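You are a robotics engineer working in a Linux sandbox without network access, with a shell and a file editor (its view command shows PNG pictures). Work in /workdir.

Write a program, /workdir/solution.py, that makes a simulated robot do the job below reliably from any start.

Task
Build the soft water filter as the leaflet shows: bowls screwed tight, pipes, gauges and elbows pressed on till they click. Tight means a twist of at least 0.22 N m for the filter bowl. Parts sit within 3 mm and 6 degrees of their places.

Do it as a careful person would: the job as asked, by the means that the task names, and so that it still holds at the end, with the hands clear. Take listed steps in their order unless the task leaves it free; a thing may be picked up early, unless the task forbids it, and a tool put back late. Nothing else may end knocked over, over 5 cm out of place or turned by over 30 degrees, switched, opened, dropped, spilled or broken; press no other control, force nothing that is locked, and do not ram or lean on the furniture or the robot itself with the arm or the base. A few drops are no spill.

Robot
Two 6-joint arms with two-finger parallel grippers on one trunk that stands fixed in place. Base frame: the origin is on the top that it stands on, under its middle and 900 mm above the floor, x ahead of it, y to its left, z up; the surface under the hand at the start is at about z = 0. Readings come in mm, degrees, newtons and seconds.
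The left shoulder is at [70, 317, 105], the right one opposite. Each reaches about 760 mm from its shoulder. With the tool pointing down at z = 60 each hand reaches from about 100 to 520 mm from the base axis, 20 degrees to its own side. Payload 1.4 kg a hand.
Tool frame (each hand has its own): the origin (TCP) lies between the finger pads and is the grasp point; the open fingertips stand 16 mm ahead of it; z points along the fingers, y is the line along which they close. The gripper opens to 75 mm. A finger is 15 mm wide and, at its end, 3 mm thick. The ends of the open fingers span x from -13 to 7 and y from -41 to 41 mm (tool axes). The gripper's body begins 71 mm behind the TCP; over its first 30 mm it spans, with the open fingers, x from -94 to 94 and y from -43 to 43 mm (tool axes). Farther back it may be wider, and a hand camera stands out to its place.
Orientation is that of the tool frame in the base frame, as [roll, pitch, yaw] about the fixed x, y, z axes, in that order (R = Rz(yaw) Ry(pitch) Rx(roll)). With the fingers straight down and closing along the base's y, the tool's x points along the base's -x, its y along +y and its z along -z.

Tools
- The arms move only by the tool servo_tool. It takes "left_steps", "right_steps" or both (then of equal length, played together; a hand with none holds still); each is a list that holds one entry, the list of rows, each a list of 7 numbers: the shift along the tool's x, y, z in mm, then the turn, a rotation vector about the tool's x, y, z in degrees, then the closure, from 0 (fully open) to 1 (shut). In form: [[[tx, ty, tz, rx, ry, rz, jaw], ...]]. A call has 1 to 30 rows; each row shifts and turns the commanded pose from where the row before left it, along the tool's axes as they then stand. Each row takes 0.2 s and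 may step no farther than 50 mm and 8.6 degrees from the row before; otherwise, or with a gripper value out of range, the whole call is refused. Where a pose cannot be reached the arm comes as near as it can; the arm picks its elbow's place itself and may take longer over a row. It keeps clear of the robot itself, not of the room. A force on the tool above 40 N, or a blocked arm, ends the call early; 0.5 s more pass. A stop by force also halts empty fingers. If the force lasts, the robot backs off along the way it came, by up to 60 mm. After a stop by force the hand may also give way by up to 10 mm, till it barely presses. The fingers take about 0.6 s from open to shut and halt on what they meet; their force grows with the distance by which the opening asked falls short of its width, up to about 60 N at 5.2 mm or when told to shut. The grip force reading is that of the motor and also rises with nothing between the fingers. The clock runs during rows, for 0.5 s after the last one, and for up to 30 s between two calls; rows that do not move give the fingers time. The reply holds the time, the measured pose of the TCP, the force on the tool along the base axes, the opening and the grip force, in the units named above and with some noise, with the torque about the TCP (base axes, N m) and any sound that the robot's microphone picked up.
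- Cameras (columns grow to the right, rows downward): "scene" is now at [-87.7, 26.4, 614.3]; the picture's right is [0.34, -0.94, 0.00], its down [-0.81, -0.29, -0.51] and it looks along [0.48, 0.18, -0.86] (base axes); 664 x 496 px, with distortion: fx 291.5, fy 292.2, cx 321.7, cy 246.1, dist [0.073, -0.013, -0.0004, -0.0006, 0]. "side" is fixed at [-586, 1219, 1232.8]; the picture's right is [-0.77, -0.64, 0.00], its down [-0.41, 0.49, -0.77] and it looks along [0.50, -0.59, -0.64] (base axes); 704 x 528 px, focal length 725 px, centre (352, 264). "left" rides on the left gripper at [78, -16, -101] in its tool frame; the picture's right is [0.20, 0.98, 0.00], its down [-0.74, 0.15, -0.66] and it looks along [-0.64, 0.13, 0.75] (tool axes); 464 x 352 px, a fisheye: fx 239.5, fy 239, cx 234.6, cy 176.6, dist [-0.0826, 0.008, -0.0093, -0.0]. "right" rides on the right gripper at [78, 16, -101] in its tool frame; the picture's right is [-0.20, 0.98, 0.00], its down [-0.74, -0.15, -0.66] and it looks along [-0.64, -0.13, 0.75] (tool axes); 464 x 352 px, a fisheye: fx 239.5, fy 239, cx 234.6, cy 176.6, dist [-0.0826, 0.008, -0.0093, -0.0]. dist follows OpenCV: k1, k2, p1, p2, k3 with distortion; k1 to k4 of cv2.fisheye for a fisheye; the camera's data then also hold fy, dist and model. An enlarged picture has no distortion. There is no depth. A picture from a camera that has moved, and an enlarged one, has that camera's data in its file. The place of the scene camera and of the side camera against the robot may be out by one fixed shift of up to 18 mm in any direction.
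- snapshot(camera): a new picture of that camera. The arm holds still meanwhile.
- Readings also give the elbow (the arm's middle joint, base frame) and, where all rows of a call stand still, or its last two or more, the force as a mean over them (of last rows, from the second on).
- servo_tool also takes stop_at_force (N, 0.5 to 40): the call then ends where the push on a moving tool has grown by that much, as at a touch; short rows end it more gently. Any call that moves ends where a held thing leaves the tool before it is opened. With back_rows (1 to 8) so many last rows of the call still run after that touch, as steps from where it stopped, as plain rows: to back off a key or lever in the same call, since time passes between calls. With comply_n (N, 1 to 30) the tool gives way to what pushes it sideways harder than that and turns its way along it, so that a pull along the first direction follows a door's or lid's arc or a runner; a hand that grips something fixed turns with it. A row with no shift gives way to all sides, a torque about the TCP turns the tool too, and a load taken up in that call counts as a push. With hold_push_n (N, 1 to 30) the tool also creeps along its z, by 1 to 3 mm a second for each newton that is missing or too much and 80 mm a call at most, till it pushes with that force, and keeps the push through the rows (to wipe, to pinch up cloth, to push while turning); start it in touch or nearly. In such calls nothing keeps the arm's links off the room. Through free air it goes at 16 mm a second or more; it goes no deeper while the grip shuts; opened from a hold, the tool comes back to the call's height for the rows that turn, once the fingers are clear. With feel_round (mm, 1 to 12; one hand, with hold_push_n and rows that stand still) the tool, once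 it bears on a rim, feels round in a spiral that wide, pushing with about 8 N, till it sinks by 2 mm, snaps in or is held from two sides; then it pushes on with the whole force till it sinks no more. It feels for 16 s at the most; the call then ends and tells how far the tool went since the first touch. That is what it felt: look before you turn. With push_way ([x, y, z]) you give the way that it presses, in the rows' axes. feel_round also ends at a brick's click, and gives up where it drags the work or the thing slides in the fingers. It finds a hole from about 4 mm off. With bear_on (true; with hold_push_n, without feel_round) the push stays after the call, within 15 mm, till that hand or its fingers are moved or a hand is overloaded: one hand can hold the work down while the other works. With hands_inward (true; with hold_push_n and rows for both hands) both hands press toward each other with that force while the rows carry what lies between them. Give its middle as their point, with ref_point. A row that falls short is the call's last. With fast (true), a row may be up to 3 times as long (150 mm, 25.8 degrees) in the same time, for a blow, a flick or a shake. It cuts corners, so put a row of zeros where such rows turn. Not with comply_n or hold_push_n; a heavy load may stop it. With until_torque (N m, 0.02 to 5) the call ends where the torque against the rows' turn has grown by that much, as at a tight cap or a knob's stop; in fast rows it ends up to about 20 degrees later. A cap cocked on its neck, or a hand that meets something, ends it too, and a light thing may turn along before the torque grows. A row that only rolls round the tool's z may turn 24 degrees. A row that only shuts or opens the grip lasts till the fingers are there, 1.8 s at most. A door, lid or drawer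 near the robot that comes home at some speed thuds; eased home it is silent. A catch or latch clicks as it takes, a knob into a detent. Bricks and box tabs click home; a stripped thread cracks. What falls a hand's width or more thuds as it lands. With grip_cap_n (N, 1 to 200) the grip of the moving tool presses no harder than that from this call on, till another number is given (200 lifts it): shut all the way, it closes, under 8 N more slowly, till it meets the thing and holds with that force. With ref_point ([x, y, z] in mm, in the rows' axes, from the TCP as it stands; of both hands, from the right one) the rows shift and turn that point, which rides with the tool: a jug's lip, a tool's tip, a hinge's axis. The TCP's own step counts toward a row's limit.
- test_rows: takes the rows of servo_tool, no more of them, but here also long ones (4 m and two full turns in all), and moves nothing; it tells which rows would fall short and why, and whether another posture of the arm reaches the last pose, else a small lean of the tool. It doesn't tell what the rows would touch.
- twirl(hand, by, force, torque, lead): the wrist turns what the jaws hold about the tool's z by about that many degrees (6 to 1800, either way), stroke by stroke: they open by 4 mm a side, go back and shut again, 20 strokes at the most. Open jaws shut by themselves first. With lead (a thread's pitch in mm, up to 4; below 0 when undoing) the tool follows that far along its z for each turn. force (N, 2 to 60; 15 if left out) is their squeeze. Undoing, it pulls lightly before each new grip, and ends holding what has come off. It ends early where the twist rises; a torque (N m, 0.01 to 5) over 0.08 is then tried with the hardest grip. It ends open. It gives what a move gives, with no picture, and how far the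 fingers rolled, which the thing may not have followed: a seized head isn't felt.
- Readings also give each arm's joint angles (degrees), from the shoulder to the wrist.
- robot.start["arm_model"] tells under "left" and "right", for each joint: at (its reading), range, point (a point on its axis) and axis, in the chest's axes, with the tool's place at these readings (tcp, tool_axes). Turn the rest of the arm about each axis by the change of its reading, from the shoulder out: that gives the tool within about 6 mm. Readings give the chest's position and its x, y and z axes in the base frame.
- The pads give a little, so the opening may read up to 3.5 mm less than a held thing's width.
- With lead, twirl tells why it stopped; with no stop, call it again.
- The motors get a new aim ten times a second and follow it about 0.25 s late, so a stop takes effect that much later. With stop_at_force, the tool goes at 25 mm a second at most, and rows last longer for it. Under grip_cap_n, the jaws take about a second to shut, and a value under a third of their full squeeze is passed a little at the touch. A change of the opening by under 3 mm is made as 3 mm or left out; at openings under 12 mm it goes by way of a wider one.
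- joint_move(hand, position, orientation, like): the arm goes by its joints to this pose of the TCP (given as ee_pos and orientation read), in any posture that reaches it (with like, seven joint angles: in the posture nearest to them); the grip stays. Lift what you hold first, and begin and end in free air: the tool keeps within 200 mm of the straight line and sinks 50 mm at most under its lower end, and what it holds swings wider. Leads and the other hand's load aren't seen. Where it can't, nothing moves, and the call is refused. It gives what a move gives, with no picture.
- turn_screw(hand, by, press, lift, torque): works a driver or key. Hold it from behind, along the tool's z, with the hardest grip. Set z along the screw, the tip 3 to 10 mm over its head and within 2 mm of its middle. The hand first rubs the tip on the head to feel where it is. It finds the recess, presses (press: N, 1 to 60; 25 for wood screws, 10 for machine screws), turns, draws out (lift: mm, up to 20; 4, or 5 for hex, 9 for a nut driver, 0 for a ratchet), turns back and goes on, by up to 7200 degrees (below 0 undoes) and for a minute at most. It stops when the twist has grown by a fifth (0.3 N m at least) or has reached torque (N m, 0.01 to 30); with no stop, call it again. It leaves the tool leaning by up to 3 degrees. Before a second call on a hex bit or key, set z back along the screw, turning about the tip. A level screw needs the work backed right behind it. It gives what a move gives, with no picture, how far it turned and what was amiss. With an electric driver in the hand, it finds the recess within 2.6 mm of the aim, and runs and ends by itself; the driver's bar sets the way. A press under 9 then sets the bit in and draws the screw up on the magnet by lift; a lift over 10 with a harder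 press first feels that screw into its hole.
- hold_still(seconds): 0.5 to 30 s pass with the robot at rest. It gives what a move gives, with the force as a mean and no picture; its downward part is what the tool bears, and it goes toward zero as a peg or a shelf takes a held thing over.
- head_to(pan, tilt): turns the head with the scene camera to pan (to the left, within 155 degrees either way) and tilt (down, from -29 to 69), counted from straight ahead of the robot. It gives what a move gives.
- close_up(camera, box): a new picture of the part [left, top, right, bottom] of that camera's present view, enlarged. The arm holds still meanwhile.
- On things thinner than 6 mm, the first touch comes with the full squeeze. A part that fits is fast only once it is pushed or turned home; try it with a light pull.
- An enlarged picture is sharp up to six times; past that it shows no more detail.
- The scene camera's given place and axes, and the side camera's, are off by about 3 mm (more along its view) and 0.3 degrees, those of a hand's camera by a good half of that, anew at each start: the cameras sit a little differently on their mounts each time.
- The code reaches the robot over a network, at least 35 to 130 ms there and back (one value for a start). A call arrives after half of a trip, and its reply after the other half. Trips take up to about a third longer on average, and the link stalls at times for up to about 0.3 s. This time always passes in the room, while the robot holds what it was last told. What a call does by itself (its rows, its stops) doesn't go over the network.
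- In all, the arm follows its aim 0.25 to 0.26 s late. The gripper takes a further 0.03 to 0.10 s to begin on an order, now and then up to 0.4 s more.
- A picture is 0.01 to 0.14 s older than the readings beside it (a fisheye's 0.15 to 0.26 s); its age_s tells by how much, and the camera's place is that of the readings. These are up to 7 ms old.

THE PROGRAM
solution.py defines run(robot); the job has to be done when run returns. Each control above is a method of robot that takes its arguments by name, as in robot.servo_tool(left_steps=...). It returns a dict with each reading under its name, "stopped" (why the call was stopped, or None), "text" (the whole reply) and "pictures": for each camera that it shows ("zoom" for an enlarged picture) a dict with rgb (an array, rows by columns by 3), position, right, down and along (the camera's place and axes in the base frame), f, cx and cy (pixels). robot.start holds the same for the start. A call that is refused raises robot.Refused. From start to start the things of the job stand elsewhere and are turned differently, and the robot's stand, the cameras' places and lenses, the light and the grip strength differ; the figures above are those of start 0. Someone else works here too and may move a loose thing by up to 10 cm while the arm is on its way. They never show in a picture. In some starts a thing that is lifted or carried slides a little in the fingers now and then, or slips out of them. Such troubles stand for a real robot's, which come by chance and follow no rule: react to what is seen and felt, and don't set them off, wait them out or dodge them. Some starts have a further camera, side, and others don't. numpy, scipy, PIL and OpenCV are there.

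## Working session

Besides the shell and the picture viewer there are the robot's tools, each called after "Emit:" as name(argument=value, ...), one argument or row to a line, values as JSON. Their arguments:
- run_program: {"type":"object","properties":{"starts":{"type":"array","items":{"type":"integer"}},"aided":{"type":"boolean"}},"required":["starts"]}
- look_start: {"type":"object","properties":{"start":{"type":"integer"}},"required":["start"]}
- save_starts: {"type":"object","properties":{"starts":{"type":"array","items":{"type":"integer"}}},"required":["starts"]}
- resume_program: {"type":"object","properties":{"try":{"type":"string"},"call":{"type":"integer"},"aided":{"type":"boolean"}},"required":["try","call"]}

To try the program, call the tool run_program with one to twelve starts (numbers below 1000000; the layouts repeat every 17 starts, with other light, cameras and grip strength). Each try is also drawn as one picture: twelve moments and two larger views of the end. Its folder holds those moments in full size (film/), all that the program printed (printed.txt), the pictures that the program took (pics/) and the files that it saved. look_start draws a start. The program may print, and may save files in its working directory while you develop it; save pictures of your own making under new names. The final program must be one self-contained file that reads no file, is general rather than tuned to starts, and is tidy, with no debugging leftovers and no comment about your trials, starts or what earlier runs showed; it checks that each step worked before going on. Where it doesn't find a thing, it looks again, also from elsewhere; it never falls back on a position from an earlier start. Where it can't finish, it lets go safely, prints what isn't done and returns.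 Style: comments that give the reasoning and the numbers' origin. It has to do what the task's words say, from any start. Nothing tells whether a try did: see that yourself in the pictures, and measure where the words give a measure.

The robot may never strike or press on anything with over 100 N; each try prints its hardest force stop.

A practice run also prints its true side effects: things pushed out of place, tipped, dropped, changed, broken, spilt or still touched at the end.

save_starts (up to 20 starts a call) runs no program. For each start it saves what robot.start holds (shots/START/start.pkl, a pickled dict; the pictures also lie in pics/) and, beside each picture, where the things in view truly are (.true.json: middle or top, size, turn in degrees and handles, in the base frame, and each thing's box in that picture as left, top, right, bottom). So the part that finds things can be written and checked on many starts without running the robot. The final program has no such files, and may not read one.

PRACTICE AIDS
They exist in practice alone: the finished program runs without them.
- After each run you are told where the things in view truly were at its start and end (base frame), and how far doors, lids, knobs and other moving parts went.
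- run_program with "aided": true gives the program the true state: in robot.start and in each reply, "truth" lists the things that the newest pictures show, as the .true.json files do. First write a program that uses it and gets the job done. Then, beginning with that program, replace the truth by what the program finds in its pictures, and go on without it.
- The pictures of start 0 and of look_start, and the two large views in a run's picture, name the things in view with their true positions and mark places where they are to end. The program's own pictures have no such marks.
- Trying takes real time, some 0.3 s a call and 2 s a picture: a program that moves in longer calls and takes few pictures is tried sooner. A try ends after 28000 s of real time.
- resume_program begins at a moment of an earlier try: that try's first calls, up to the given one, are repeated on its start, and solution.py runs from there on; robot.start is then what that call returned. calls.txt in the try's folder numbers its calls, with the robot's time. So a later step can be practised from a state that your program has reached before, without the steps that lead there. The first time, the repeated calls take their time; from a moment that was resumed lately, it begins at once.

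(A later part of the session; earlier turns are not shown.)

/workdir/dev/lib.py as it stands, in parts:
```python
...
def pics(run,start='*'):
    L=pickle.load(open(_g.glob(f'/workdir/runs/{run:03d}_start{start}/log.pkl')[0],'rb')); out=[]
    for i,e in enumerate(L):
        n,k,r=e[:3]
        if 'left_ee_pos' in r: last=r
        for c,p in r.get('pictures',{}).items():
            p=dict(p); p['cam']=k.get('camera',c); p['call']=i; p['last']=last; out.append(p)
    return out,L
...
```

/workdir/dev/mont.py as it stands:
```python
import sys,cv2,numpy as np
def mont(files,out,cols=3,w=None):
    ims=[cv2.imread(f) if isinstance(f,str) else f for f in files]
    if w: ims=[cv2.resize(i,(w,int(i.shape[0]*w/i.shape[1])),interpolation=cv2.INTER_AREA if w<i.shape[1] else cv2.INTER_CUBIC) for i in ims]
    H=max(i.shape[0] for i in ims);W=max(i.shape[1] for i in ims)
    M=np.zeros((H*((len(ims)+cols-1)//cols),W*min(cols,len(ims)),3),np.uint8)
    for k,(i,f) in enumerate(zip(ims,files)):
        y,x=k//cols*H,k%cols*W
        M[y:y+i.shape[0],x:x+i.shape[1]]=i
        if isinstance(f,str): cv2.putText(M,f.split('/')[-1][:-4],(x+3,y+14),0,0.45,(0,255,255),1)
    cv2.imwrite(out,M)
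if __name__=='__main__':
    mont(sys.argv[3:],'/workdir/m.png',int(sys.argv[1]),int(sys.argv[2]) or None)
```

View /workdir/m.png

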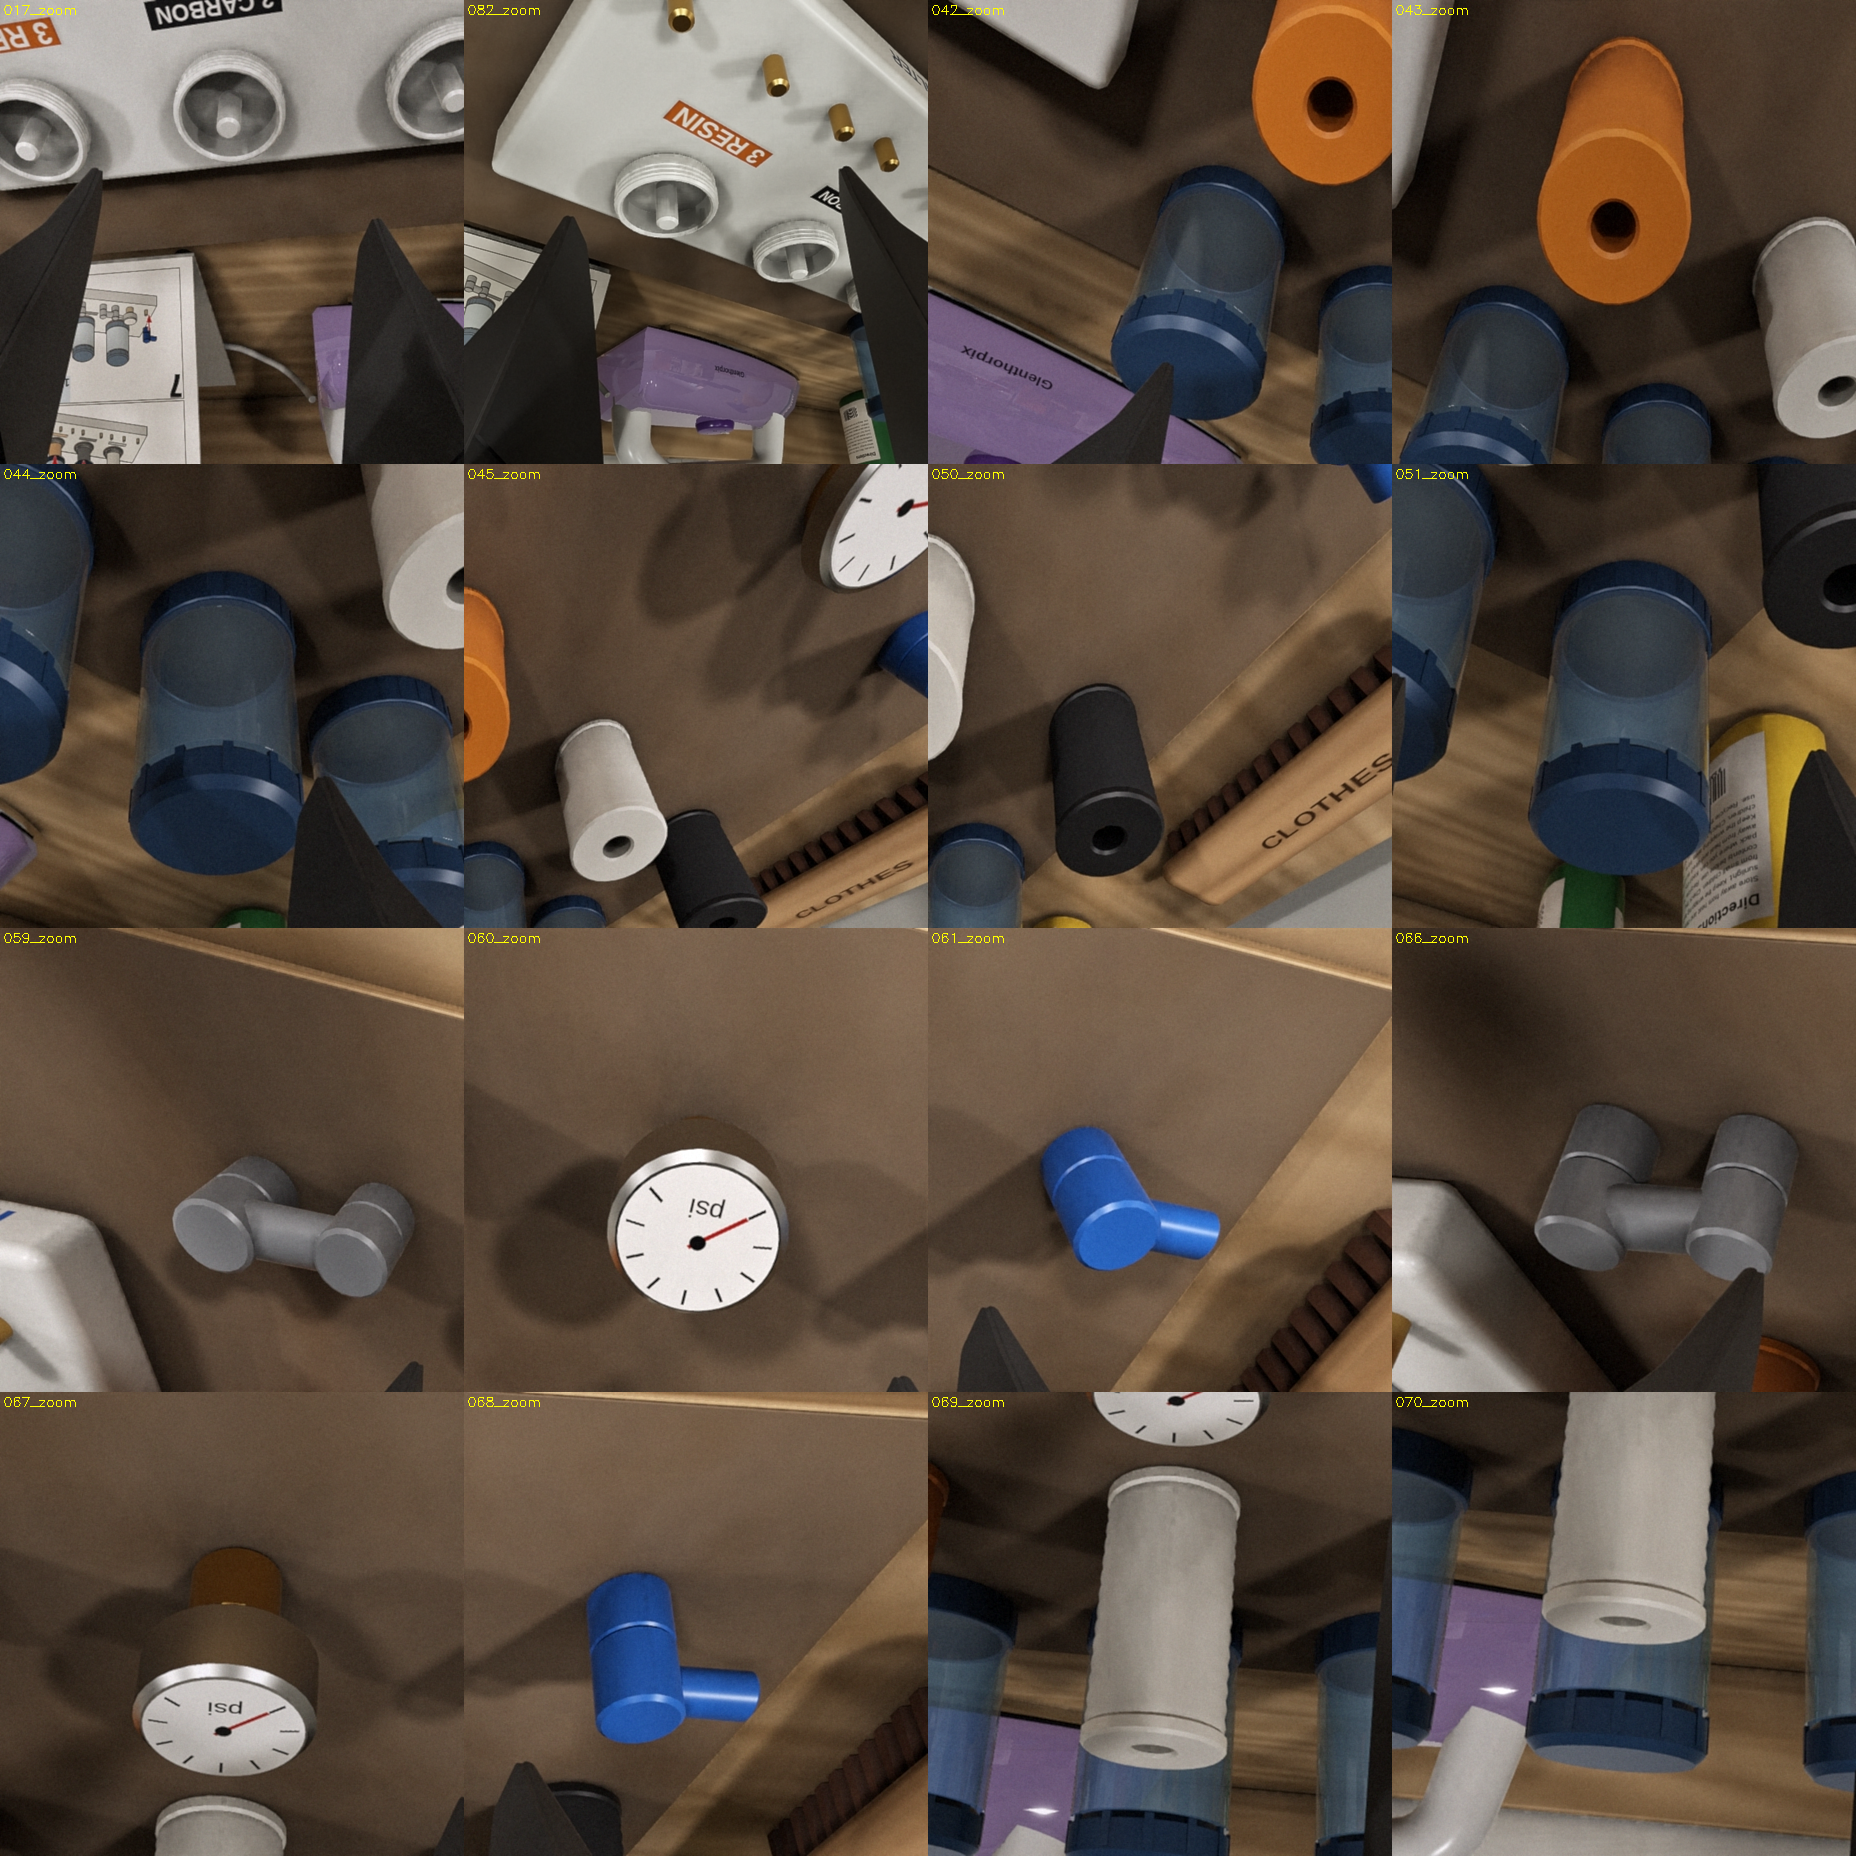

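Emit:
run_program(
  starts=[0,1,8,13],
  aided=true,
)

```text
start 0: the program ran to its end; ended at 106 s after 90 calls; force stops 0; side effects: none; picture: runs/009_start0/film.png
truly, at the start (base frame, mm): filter block middle [301.0, 186.0, 35.0], turned -89.0 degrees; sealing ring middle [312.0, -148.0, 19.0], turned -89.0 degrees; sediment cartridge middle [310.0, 487.0, 47.0], turned -89.0 degrees; sealing ring middle [313.0, -233.0, 19.0], turned -89.0 degrees; carbon cartridge middle [308.0, 572.0, 47.0], turned -89.0 degrees; sealing ring middle [413.0, -232.0, 19.0], turned -89.0 degrees; resin cartridge middle [312.0, 402.0, 47.0], turned -89.0 degrees; filter bowl middle [407.0, 403.0, 55.0], turned -89.0 degrees; filter bowl middle [405.0, 488.0, 55.0], turned -89.0 degrees; filter bowl middle [403.0, 573.0, 55.0], turned -89.0 degrees; inlet elbow middle [209.0, 562.0, 26.0], turned -89.0 degrees; outlet elbow middle [223.0, -233.0, 26.0], turned -89.0 degrees; pressure gauge middle [210.0, 485.0, 27.0], turned -89.0 degrees; link pipe middle [211.0, 407.0, 25.0], turned -89.0 degrees; pressure gauge middle [222.0, -155.0, 27.0], turned -89.0 degrees; link pipe middle [412.0, -142.0, 25.0], turned -89.0 degrees
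truly, at the end (base frame, mm): filter block middle [301.0, 186.0, 35.0], turned -89.0 degrees; sealing ring middle [312.0, -148.0, 19.0], turned -89.0 degrees; sediment cartridge middle [310.0, 487.0, 47.0], turned -89.0 degrees; sealing ring middle [313.0, -233.0, 19.0], turned -89.0 degrees; carbon cartridge middle [308.0, 572.0, 47.0], turned -89.0 degrees; sealing ring middle [413.0, -232.0, 19.0], turned -89.0 degrees; resin cartridge middle [312.0, 402.0, 47.0], turned -89.0 degrees; filter bowl middle [407.0, 403.0, 55.0], turned -89.0 degrees; filter bowl middle [405.0, 488.0, 55.0], turned -89.0 degrees; filter bowl middle [403.0, 573.0, 55.0], turned -89.0 degrees; inlet elbow middle [209.0, 562.0, 26.0], turned -89.0 degrees; outlet elbow middle [223.0, -233.0, 26.0], turned -89.0 degrees; pressure gauge middle [210.0, 485.0, 27.0], turned -89.0 degrees; link pipe middle [211.0, 407.0, 25.0], turned -89.0 degrees; pressure gauge middle [222.0, -155.0, 27.0], turned -89.0 degrees; link pipe middle [412.0, -142.0, 25.0], turned -89.0 degrees
r (260, -260, 170) e1 [-1.  -0.2  0.4] e2 [-0.4 -0.1 -0.7] inn [ 1.3  2.5  4.8  0.7 -0.5  3.1] q0.35 s0.91 n97
l (300, 280, 180) e1 [-0.7 -0.8  0.2] e2 [-0.4  0.3  0.2] inn [ 0.3 -1.6  2.9 -0.9  0.2 -0.2] q0.80 s0.95 n463
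l (340, 190, 150) e1 [1.6 0.  0.4] e2 [ 2.  -0.4 -0.2] inn [-1.  -2.4 -0.6 -0.1 -0.  -0.1] q0.84 s0.94 n464
l (330, 130, 110) e1 [-0.   0.4 -0.4] e2 [-0.   0.4 -0.3] inn [-0.5  1.   0.8 -0.3  0.  -0.2] q0.89 s0.96 n270
l (350, 200, 120) e1 [-0.2 -1.4 -0.2] e2 [ 0.5  0.1 -0.3] inn [ 1.9  0.7  0.2  0.2 -0.2  0.2] q0.87 s0.95 n297
l (330, 290, 110) e1 [ 0.6  1.5 -0.9] e2 [ 0.8  0.3 -0.5] inn [-1.7 -0.9  0.  -0.2  0.2 -0.1] q0.83 s0.92 n383
l (300, 220, 100) e1 [-1.6 -0.7  2. ] e2 [ 0.1  1.4 -1.4] inn [-0.1  0.8 -0.1  0.2  0.1  0.2] q0.80 s0.93 n396
l (330, 340, 170) e1 [-0.2  0.1 -1.1] e2 [1.3 0.3 0.2] inn [ 0.  -0.   0.3  0.2 -0.  -0.2] q0.74 s0.96 n189
l (390, 420, 150) e1 [-1.4 -0.5  0.2] e2 [ 1.  -0.3  0.2] inn [-0.2 -0.7  0.  -0.1  0.  -0.1] q0.06 s0.95 n18
l (370, 520, 150) e1 [0.6 0.7 1. ] e2 [-0.1  0.8  0.2] inn [0. 0. 0. 0. 0. 0.] q0.00 s0.00 n0
l (270, 480, 130) e1 [1.  0.7 0.1] e2 [ 0.1  0.1 -0.6] inn [-0.5 -0.4  0.   0.1  0.1 -0.1] q0.46 s0.96 n131
l (260, 480, 85) e1 [-1.1  0.2  0.4] e2 [ 0.4 -0.3 -0.2] inn [ 0.  -0.1  0.2  0.1 -0.  -0.1] q0.53 s0.88 n143
l (215, 480, 90) e1 [-0.8  1.1 -0.1] e2 [-0.3 -0.2  0.4] inn [-0.1 -0.3  0.3  0.1  0.  -0.1] q0.61 s0.83 n295
l (200, 420, 190) e1 [-0.4 -0.4 -0.4] e2 [ 0.3 -0.4  0.3] inn [ 0.3 -1.4  0.1  0.  -0.  -0.2] q0.71 s0.94 n233
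r (280, -60, 150) e1 [-0.6 -1.3 -1.3] e2 [ 0.7  1.1 -0. ] inn [-1.2  5.5  5.9  1.9  0.3  3.1] q0.77 s0.92 n317
r (300, 50, 120) e1 [1.7 1.1 2.2] e2 [0.2 1.8 1.2] inn [ 0.8  0.9  0.2  0.3 -0.1  0.1] q0.85 s0.96 n337
r (330, 90, 110) e1 [-1.5  1.5  0.8] e2 [ 0.4  0.6 -0.8] inn [ 3.  -1.2 -0.6  0.2 -0.2 -0.4] q0.86 s0.94 n323
r (290, 40, 100) e1 [ 2.6  2.  -1.2] e2 [-0.8 -1.1 -1.1] inn [-1.6  0.1  0.9 -0.   0.1  0.2] q0.89 s0.97 n385
r (290, 0, 100) e1 [-1.7 -3.2 -0.6] e2 [-0.4 -0.5  1.1] inn [ 1.6 -0.1  0.   0.1 -0.1 -0.2] q0.80 s0.90 n368
r (350, -170, 100) e1 [ 1.6  2.1 -0.5] e2 [2.2 1.1 0.5] inn [ 0.4 -1.8 -1.5 -0.5  0.  -0. ] q0.80 s0.93 n196
r (250, -200, 90) e1 [ 0.1 -0.1 -0.1] e2 [-0.  -0.1 -0.1] inn [-1.1  0.4  0.2 -0.   0.1  0.2] q0.72 s0.93 n307

start 1: the program ran to its end; ended at 111 s after 90 calls; force stops 0; side effects: none; picture: runs/009_start1/film.png
truly, at the start (base frame, mm): filter block middle [331.0, 182.0, 35.0], turned -90.0 degrees; sealing ring middle [335.0, -153.0, 19.0], turned -90.0 degrees; sediment cartridge middle [346.0, 482.0, 47.0], turned -90.0 degrees; sealing ring middle [335.0, -238.0, 19.0], turned -90.0 degrees; carbon cartridge middle [346.0, 567.0, 47.0], turned -90.0 degrees; sealing ring middle [435.0, -238.0, 19.0], turned -90.0 degrees; resin cartridge middle [346.0, 397.0, 47.0], turned -90.0 degrees; filter bowl middle [441.0, 397.0, 55.0], turned -90.0 degrees; filter bowl middle [441.0, 482.0, 55.0], turned -90.0 degrees; filter bowl middle [441.0, 567.0, 55.0], turned -90.0 degrees; inlet elbow middle [246.0, 560.0, 26.0], turned -90.0 degrees; outlet elbow middle [245.0, -235.0, 26.0], turned -90.0 degrees; pressure gauge middle [246.0, 482.0, 27.0], turned -90.0 degrees; link pipe middle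 [246.0, 404.0, 25.0], turned -90.0 degrees; pressure gauge middle [245.0, -158.0, 27.0], turned -90.0 degrees; link pipe middle [435.0, -148.0, 25.0], turned -90.0 degrees
truly, at the end (base frame, mm): filter block middle [331.0, 182.0, 35.0], turned -90.0 degrees; sealing ring middle [335.0, -153.0, 19.0], turned -90.0 degrees; sediment cartridge middle [346.0, 482.0, 47.0], turned -90.0 degrees; sealing ring middle [335.0, -238.0, 19.0], turned -90.0 degrees; carbon cartridge middle [346.0, 567.0, 47.0], turned -90.0 degrees; sealing ring middle [435.0, -238.0, 19.0], turned -90.0 degrees; resin cartridge middle [346.0, 397.0, 47.0], turned -90.0 degrees; filter bowl middle [441.0, 397.0, 55.0], turned -90.0 degrees; filter bowl middle [441.0, 482.0, 55.0], turned -90.0 degrees; filter bowl middle [441.0, 567.0, 55.0], turned -90.0 degrees; inlet elbow middle [246.0, 560.0, 26.0], turned -90.0 degrees; outlet elbow middle [245.0, -235.0, 26.0], turned -90.0 degrees; pressure gauge middle [246.0, 482.0, 27.0], turned -90.0 degrees; link pipe middle [246.0, 404.0, 25.0], turned -90.0 degrees; pressure gauge middle [245.0, -158.0, 27.0], turned -90.0 degrees; link pipe middle [435.0, -148.0, 25.0], turned -90.0 degrees
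r (260, -260, 170) e1 [-0.5  0.4  0.9] e2 [-0.2 -0.2 -0.6] inn [ 4.9 -3.1  5.  -1.6 -1.8 -1.2] q0.69 s0.92 n226
l (300, 280, 180) e1 [ 0.9 -0.2  0.6] e2 [-0.6  0.6 -1.1] inn [ 5.5 -2.3  0.3 -3.2  0.7  3.6] q0.88 s0.98 n473
l (340, 190, 150) e1 [-0.4 -0.7 -1. ] e2 [ 0.5  1.2 -0.3] inn [-1.9 -1.3 -0.3 -0.3  0.   0.2] q0.91 s0.97 n478
l (330, 130, 110) e1 [-0.5 -0.5 -0.4] e2 [-0.2 -0.2 -0.2] inn [-3.6 -3.3  0.8 -0.3 -0.  -0.3] q0.94 s0.99 n285
l (350, 200, 120) e1 [-0.4 -2.  -0.7] e2 [ 0.7  0.7 -0.5] inn [ 2.6  4.3  1.6  0.2 -0.4  0.4] q0.91 s0.95 n296
l (330, 290, 110) e1 [ 1.3  3.2 -1.2] e2 [-0.6  0.4 -0.1] inn [-0.8 -1.2 -1.3  0.   0.3 -0.2] q0.93 s0.99 n411
l (300, 220, 100) e1 [-1.3 -0.3  1.9] e2 [ 0.3 -0.  -0.5] inn [ 1.7  0.9  1.   0.  -0.2  0.1] q0.85 s0.93 n395
l (330, 340, 170) e1 [0.2 0.  0.8] e2 [ 0.4  1.3 -0.3] inn [-0.4  0.6  0.1  0.1  0.   0.1] q0.74 s0.98 n186
l (390, 420, 150) e1 [-0.8  0.3  0.5] e2 [0.3 0.6 0.7] inn [ 0.2 -0.   0.3 -0.  -0.1  0. ] q0.06 s1.00 n18
l (370, 520, 150) e1 [ 0.6  1.  -1.5] e2 [ 1.5  0.6 -3.5] inn [0. 0. 0. 0. 0. 0.] q0.00 s0.00 n0
l (270, 480, 130) e1 [-1.3  1.6  0.4] e2 [-0.5  0.4  0.3] inn [ 0.2  0.   0.   0.2  0.  -0.1] q0.49 s0.96 n132
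l (260, 480, 85) e1 [0.  0.5 0.6] e2 [ 0.2 -0.8 -1.7] inn [-0.1 -0.1 -0.3  0.1  0.1 -0.1] q0.54 s0.91 n137
l (215, 480, 90) e1 [ 0.1  0.8 -0.5] e2 [-0.9  0.1  0.5] inn [ 0.2  0.3  1.3  0.5 -0.  -0. ] q0.65 s0.82 n290
l (200, 420, 190) e1 [1.8 1.3 0.7] e2 [ 0.1 -1.1  1.1] inn [ 0.1 -0.5 -0.   0.2  0.1 -0.2] q0.77 s0.95 n230
r (280, -60, 150) e1 [-1.4 -0.4 -1.1] e2 [ 1.1  0.8 -1.2] inn [-3.6  8.7 -0.9  1.1 -0.5  0.1] q0.76 s0.92 n277
r (300, 50, 120) e1 [1.  0.4 2.3] e2 [1.  2.6 2.1] inn [-1.5  0.8  0.5  0.   0.1  0.1] q0.84 s0.94 n332
r (330, 90, 110) e1 [-1.9 -0.1 -0.7] e2 [-0.6  0.4 -1.3] inn [ 0.9 -0.1  0.3  0.1  0.1 -0.3] q0.85 s0.95 n322
r (290, 40, 100) e1 [ 2.6  4.7 -1.2] e2 [-0.7 -2.3 -4.5] inn [-1.1 -1.8  1.3 -0.1  0.1  0.1] q0.86 s0.96 n381
r (290, 0, 100) e1 [-0.4 -1.4  0.5] e2 [ 0.  -1.2  0.6] inn [-0.4  1.1  1.1  0.2  0.  -0.1] q0.75 s0.86 n351
r (350, -170, 100) e1 [ 0.3  3.6 -0.7] e2 [ 0.5  0.7 -0.7] inn [-0.2 -1.  -0.8 -0.1  0.  -0.1] q0.75 s0.90 n210
r (250, -200, 90) e1 [ 0.8 -1.6  0. ] e2 [-1.6 -0.8 -1.2] inn [-0.8  0.3 -0.1  0.1  0.   0.2] q0.70 s0.94 n321

start 8: the program ran to its end; ended at 112 s after 90 calls; force stops 0; side effects: none; picture: runs/009_start8/film.png
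truly, at the start (base frame, mm): filter block middle [307.0, 188.0, 35.0], turned -90.0 degrees; sealing ring middle [312.0, -147.0, 19.0], turned -90.0 degrees; sediment cartridge middle [322.0, 488.0, 47.0], turned -90.0 degrees; sealing ring middle [312.0, -232.0, 19.0], turned -90.0 degrees; carbon cartridge middle [322.0, 573.0, 47.0], turned -90.0 degrees; sealing ring middle [412.0, -232.0, 19.0], turned -90.0 degrees; resin cartridge middle [322.0, 403.0, 47.0], turned -90.0 degrees; filter bowl middle [417.0, 403.0, 55.0], turned -90.0 degrees; filter bowl middle [417.0, 488.0, 55.0], turned -90.0 degrees; filter bowl middle [417.0, 573.0, 55.0], turned -90.0 degrees; inlet elbow middle [222.0, 565.0, 26.0], turned -90.0 degrees; outlet elbow middle [222.0, -230.0, 26.0], turned -90.0 degrees; pressure gauge middle [222.0, 488.0, 27.0], turned -90.0 degrees; link pipe middle [222.0, 410.0, 25.0], turned -90.0 degrees; pressure gauge middle [222.0, -152.0, 27.0], turned -90.0 degrees; link pipe middle [412.0, -142.0, 25.0], turned -90.0 degrees
truly, at the end (base frame, mm): filter block middle [307.0, 188.0, 35.0], turned -90.0 degrees; sealing ring middle [312.0, -147.0, 19.0], turned -90.0 degrees; sediment cartridge middle [322.0, 488.0, 47.0], turned -90.0 degrees; sealing ring middle [312.0, -232.0, 19.0], turned -90.0 degrees; carbon cartridge middle [322.0, 573.0, 47.0], turned -90.0 degrees; sealing ring middle [412.0, -232.0, 19.0], turned -90.0 degrees; resin cartridge middle [322.0, 403.0, 47.0], turned -90.0 degrees; filter bowl middle [417.0, 403.0, 55.0], turned -90.0 degrees; filter bowl middle [417.0, 488.0, 55.0], turned -90.0 degrees; filter bowl middle [417.0, 573.0, 55.0], turned -90.0 degrees; inlet elbow middle [222.0, 565.0, 26.0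], turned -90.0 degrees; outlet elbow middle [222.0, -230.0, 26.0], turned -90.0 degrees; pressure gauge middle [222.0, 488.0, 27.0], turned -90.0 degrees; link pipe middle [222.0, 410.0, 25.0], turned -90.0 degrees; pressure gauge middle [222.0, -152.0, 27.0], turned -90.0 degrees; link pipe middle [412.0, -142.0, 25.0], turned -90.0 degrees
r (260, -260, 170) e1 [0.3 0.  0.9] e2 [-1.   0.1 -0.6] inn [ 2.2 -3.7  4.7 -0.5  1.1  0.3] q0.60 s0.92 n169
l (300, 280, 180) e1 [-1.2 -0.2 -0.1] e2 [0.1 0.3 0.1] inn [ 1.7  0.5  0.2 -0.5  0.5  3.3] q0.84 s0.98 n479
l (340, 190, 150) e1 [ 1.4 -0.1  0.6] e2 [ 1.1 -0.5  0.6] inn [-2.6 -2.3  0.3 -0.1 -0.2 -0. ] q0.87 s0.98 n482
l (330, 130, 110) e1 [-1.2  0.1 -0.7] e2 [-0.1  1.  -0.6] inn [-0.2 -0.2  0.6 -0.2 -0.  -0. ] q0.93 s0.99 n279
l (350, 200, 120) e1 [-0.8 -0.7 -0.7] e2 [ 0.1  0.6 -0.4] inn [ 1.5  1.2  0.5  0.1 -0.3  0.4] q0.89 s0.96 n300
l (330, 290, 110) e1 [1.2 1.2 0.2] e2 [0.7 0.2 0.3] inn [-0.9  0.8 -0.6  0.1  0.2  0.1] q0.89 s0.99 n411
l (300, 220, 100) e1 [-2.   1.1  0.9] e2 [ 0.3 -1.   0.5] inn [ 0.6 -0.1  0.7 -0.3 -0.2  0. ] q0.82 s0.95 n404
l (330, 340, 170) e1 [ 0.7 -0.8 -0.4] e2 [0.5 0.1 0. ] inn [-0.   0.5 -0.3  0.1  0.1  0.1] q0.75 s0.98 n193
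l (390, 420, 150) e1 [-1.4 -1.1  0. ] e2 [1.  1.5 0.5] inn [-0.  -0.4  0.2 -0.1 -0.   0. ] q0.06 s1.00 n17
l (370, 520, 150) e1 [ 1.1  0.1 -0.4] e2 [-0.3  1.   0.6] inn [0. 0. 0. 0. 0. 0.] q0.00 s0.00 n0
l (270, 480, 130) e1 [0.1 1.3 1.4] e2 [-1.6 -1.1 -0.9] inn [0.8 0.1 0.3 0.2 0.  0. ] q0.47 s0.97 n132
l (260, 480, 85) e1 [-1.8  0.2 -0.6] e2 [-0.6 -0.5 -1.3] inn [ 0.2 -0.3  0.3  0.1  0.  -0. ] q0.52 s0.90 n138
l (215, 480, 90) e1 [0.3 0.2 0.6] e2 [-0.3  0.3 -0.4] inn [ 0.3  0.3  0.6  0.1 -0.1  0.1] q0.65 s0.86 n303
l (200, 420, 190) e1 [-0.3  0.3  0.3] e2 [-0.3  0.2 -0.1] inn [ 0.2 -0.7 -0.   0.1  0.1 -0.1] q0.72 s0.94 n231
r (280, -60, 150) e1 [-0.7 -1.2 -2.4] e2 [ 0.4 -0.4 -1.2] inn [-0.6  5.4  0.9  1.3 -0.5 -0. ] q0.72 s0.93 n266
r (300, 50, 120) e1 [0.1 1.6 2.2] e2 [1.4 1.7 1.6] inn [ 0.2 -0.6 -1.  -0.1  0.3 -0.2] q0.86 s0.97 n346
r (330, 90, 110) e1 [-0.6 -1.3 -0.3] e2 [-0.1 -0.2 -0.7] inn [-0.2  0.6 -0.3  0.   0.3 -0.2] q0.87 s0.96 n326
r (290, 40, 100) e1 [-0.1  2.9  0.1] e2 [ 0.6 -0.  -0.2] inn [ 0.3 -1.3  0.8 -0.1 -0.  -0.1] q0.90 s0.99 n398
r (290, 0, 100) e1 [ 1.1 -2.  -1.5] e2 [-0.9  0.  -1.4] inn [-1.8  1.3  0.7  0.2  0.1  0.1] q0.82 s0.94 n378
r (350, -170, 100) e1 [ 0.   1.6 -0.8] e2 [-1.5  0.8  0.4] inn [ 0.2 -0.5 -0.3 -0.1 -0.   0. ] q0.76 s0.90 n220
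r (250, -200, 90) e1 [ 0.8 -0.2  0.3] e2 [-0.1 -0.9 -0. ] inn [ 0.1  0.1  0.1 -0.  -0.   0. ] q0.70 s0.94 n322

start 13: the program ran to its end; ended at 109 s after 90 calls; force stops 0; side effects: none; picture: runs/009_start13/film.png
truly, at the start (base frame, mm): filter block middle [287.0, 182.0, 35.0], turned -89.0 degrees; sealing ring middle [297.0, -153.0, 19.0], turned -89.0 degrees; sediment cartridge middle [298.0, 482.0, 47.0], turned -89.0 degrees; sealing ring middle [298.0, -238.0, 19.0], turned -89.0 degrees; carbon cartridge middle [296.0, 567.0, 47.0], turned -89.0 degrees; sealing ring middle [398.0, -236.0, 19.0], turned -89.0 degrees; resin cartridge middle [299.0, 397.0, 47.0], turned -89.0 degrees; filter bowl middle [394.0, 399.0, 55.0], turned -89.0 degrees; filter bowl middle [393.0, 484.0, 55.0], turned -89.0 degrees; filter bowl middle [391.0, 569.0, 55.0], turned -89.0 degrees; inlet elbow middle [196.0, 558.0, 26.0], turned -89.0 degrees; outlet elbow middle [208.0, -237.0, 26.0], turned -89.0 degrees; pressure gauge middle [198.0, 481.0, 27.0], turned -89.0 degrees; link pipe middle [199.0, 403.0, 25.0], turned -89.0 degrees; pressure gauge middle [207.0, -159.0, 27.0], turned -89.0 degrees; link pipe middle [397.0, -146.0, 25.0], turned -89.0 degrees
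truly, at the end (base frame, mm): filter block middle [287.0, 182.0, 35.0], turned -89.0 degrees; sealing ring middle [297.0, -153.0, 19.0], turned -89.0 degrees; sediment cartridge middle [298.0, 482.0, 47.0], turned -89.0 degrees; sealing ring middle [298.0, -238.0, 19.0], turned -89.0 degrees; carbon cartridge middle [296.0, 567.0, 47.0], turned -89.0 degrees; sealing ring middle [398.0, -236.0, 19.0], turned -89.0 degrees; resin cartridge middle [299.0, 397.0, 47.0], turned -89.0 degrees; filter bowl middle [394.0, 399.0, 55.0], turned -89.0 degrees; filter bowl middle [393.0, 484.0, 55.0], turned -89.0 degrees; filter bowl middle [391.0, 569.0, 55.0], turned -89.0 degrees; inlet elbow middle [196.0, 558.0, 26.0], turned -89.0 degrees; outlet elbow middle [208.0, -237.0, 26.0], turned -89.0 degrees; pressure gauge middle [198.0, 481.0, 27.0], turned -89.0 degrees; link pipe middle [199.0, 403.0, 25.0], turned -89.0 degrees; pressure gauge middle [207.0, -159.0, 27.0], turned -89.0 degrees; link pipe middle [397.0, -146.0, 25.0], turned -89.0 degrees
r (260, -260, 170) e1 [-0.6  0.7  0.6] e2 [-0.6 -0.3 -1.1] inn [ 4.8 -3.2 -0.   0.1  0.2  1.8] q0.44 s0.90 n127
l (300, 280, 180) e1 [-0.5  0.9  0.6] e2 [-0.4 -1.6 -0.1] inn [ 4.  -2.7  4.3  0.4 -1.2 -1.8] q0.88 s0.99 n481
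l (340, 190, 150) e1 [ 0.  -0.2 -0.3] e2 [ 0.8 -0.1  0.2] inn [-1.  -1.1 -0.7 -0.2  0.   0.2] q0.90 s0.98 n483
l (330, 130, 110) e1 [-1.   0.  -0.7] e2 [ 0.6 -0.3 -0.2] inn [-1.6 -1.   0.2 -0.3 -0.  -0.2] q0.92 s0.97 n275
l (350, 200, 120) e1 [ 0.2 -0.7 -0.1] e2 [-0.1  0.1 -0.2] inn [ 0.7  1.4  0.5  0.2 -0.   0.2] q0.91 s0.97 n303
l (330, 290, 110) e1 [ 1.8  0.5 -0.7] e2 [ 0.  -0.4  0.2] inn [-1.7  0.8 -0.8  0.   0.3 -0. ] q0.91 s0.99 n413
l (300, 220, 100) e1 [-2.5  1.6  0.4] e2 [-0.7  0.6 -1.1] inn [ 0.2  0.6  1.1 -0.  -0.2  0.2] q0.85 s0.96 n409
l (330, 340, 170) e1 [-0.5 -0.4  2.1] e2 [ 0.8 -0.6 -0.4] inn [ 0.1  0.1 -0.3  0.   0.1 -0.1] q0.82 s1.00 n207
l (390, 420, 150) e1 [-0.4  0.5 -0.6] e2 [ 1.1  0.9 -0.1] inn [-0.   0.1 -0.  -0.1 -0.   0.1] q0.06 s1.00 n18
l (370, 520, 150) e1 [ 1.5  1.3 -0.9] e2 [ 0.7 -0.1 -1.6] inn [0. 0. 0. 0. 0. 0.] q0.00 s0.00 n0
l (270, 480, 130) e1 [ 1.  -0.8  0.5] e2 [-1.4 -0.5  0.3] inn [ 0.1  0.9  0.1  0.3  0.1 -0.1] q0.55 s0.99 n141
l (260, 480, 85) e1 [-2.3 -1.2 -0.5] e2 [-1.6 -2.2 -3.6] inn [ 0.  -0.3  0.1  0.1  0.  -0.1] q0.61 s0.93 n157
l (215, 480, 90) e1 [-0.3  1.5 -0.5] e2 [-0.2 -1.1  0.2] inn [ 0.3  0.1  0.8  0.2 -0.1  0. ] q0.68 s0.87 n311
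l (200, 420, 190) e1 [ 0.1  0.6 -0. ] e2 [0.  0.1 0.3] inn [ 0.5 -0.2  0.1  0.1 -0.  -0.1] q0.76 s0.96 n237
r (280, -60, 150) e1 [-0.5 -1.7 -0.6] e2 [-0.1  0.5 -1. ] inn [-0.9  7.3  2.4  1.3 -0.9  0.1] q0.66 s0.93 n273
r (300, 50, 120) e1 [-0.5  1.1  1.5] e2 [ 0.1  1.7 -0. ] inn [ 1.7 -1.7 -0.1 -0.2  0.3 -0.3] q0.80 s0.96 n341
r (330, 90, 110) e1 [-1.3 -0.1 -1.5] e2 [ 0.8  0.8 -1.3] inn [ 0.9  0.3  0.7  0.1  0.1 -0.3] q0.83 s0.95 n318
r (290, 40, 100) e1 [2.9 2.5 0.3] e2 [ 0.3 -0.4  0. ] inn [-1.9 -1.9  1.1 -0.3  0.4  0.1] q0.85 s0.97 n388
r (290, 0, 100) e1 [-1.8 -1.4 -1.2] e2 [-0.8 -1.1 -0.6] inn [ 0.3  1.3  1.5  0.3 -0.1 -0.1] q0.74 s0.90 n363
r (350, -170, 100) e1 [2.1 2.4 0.6] e2 [-0.8 -0.1 -0.7] inn [-0.3 -1.  -0.8 -0.2  0.   0.1] q0.81 s0.94 n199
r (250, -200, 90) e1 [ 0.5 -0.6  0.2] e2 [-1.  -0.1 -0.6] inn [-0.4  0.4  0.5  0.1 -0.   0.1] q0.66 s0.93 n309
```

```bash
cd /workdir; P=runs/009_start8/pics; ls $P/*zoom.png | xargs -n1 basename | tr '\n' ' '; cat > dev/t2.py <<'E'
from lib import *
P,L=pics(9,8)
Z=[p for p in P if 'at' in L[p['call']][3]]
print(len(Z))
mont([Z[i]['rgb'][...,::-1] for i in(3,6,13,14,16,17,19,20,21)],'../m.png',3,620)
E
cd dev; python3 t2.py
```

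```text
006_zoom.png 007_zoom.png 008_zoom.png 017_zoom.png 042_zoom.png 043_zoom.png 044_zoom.png 045_zoom.png 050_zoom.png 051_zoom.png 059_zoom.png 060_zoom.png 061_zoom.png 066_zoom.png 067_zoom.png 068_zoom.png 069_zoom.png 070_zoom.png 082_zoom.png 099_zoom.png 100_zoom.png 101_zoom.png 106_zoom.png 107_zoom.png 108_zoom.png 22
```

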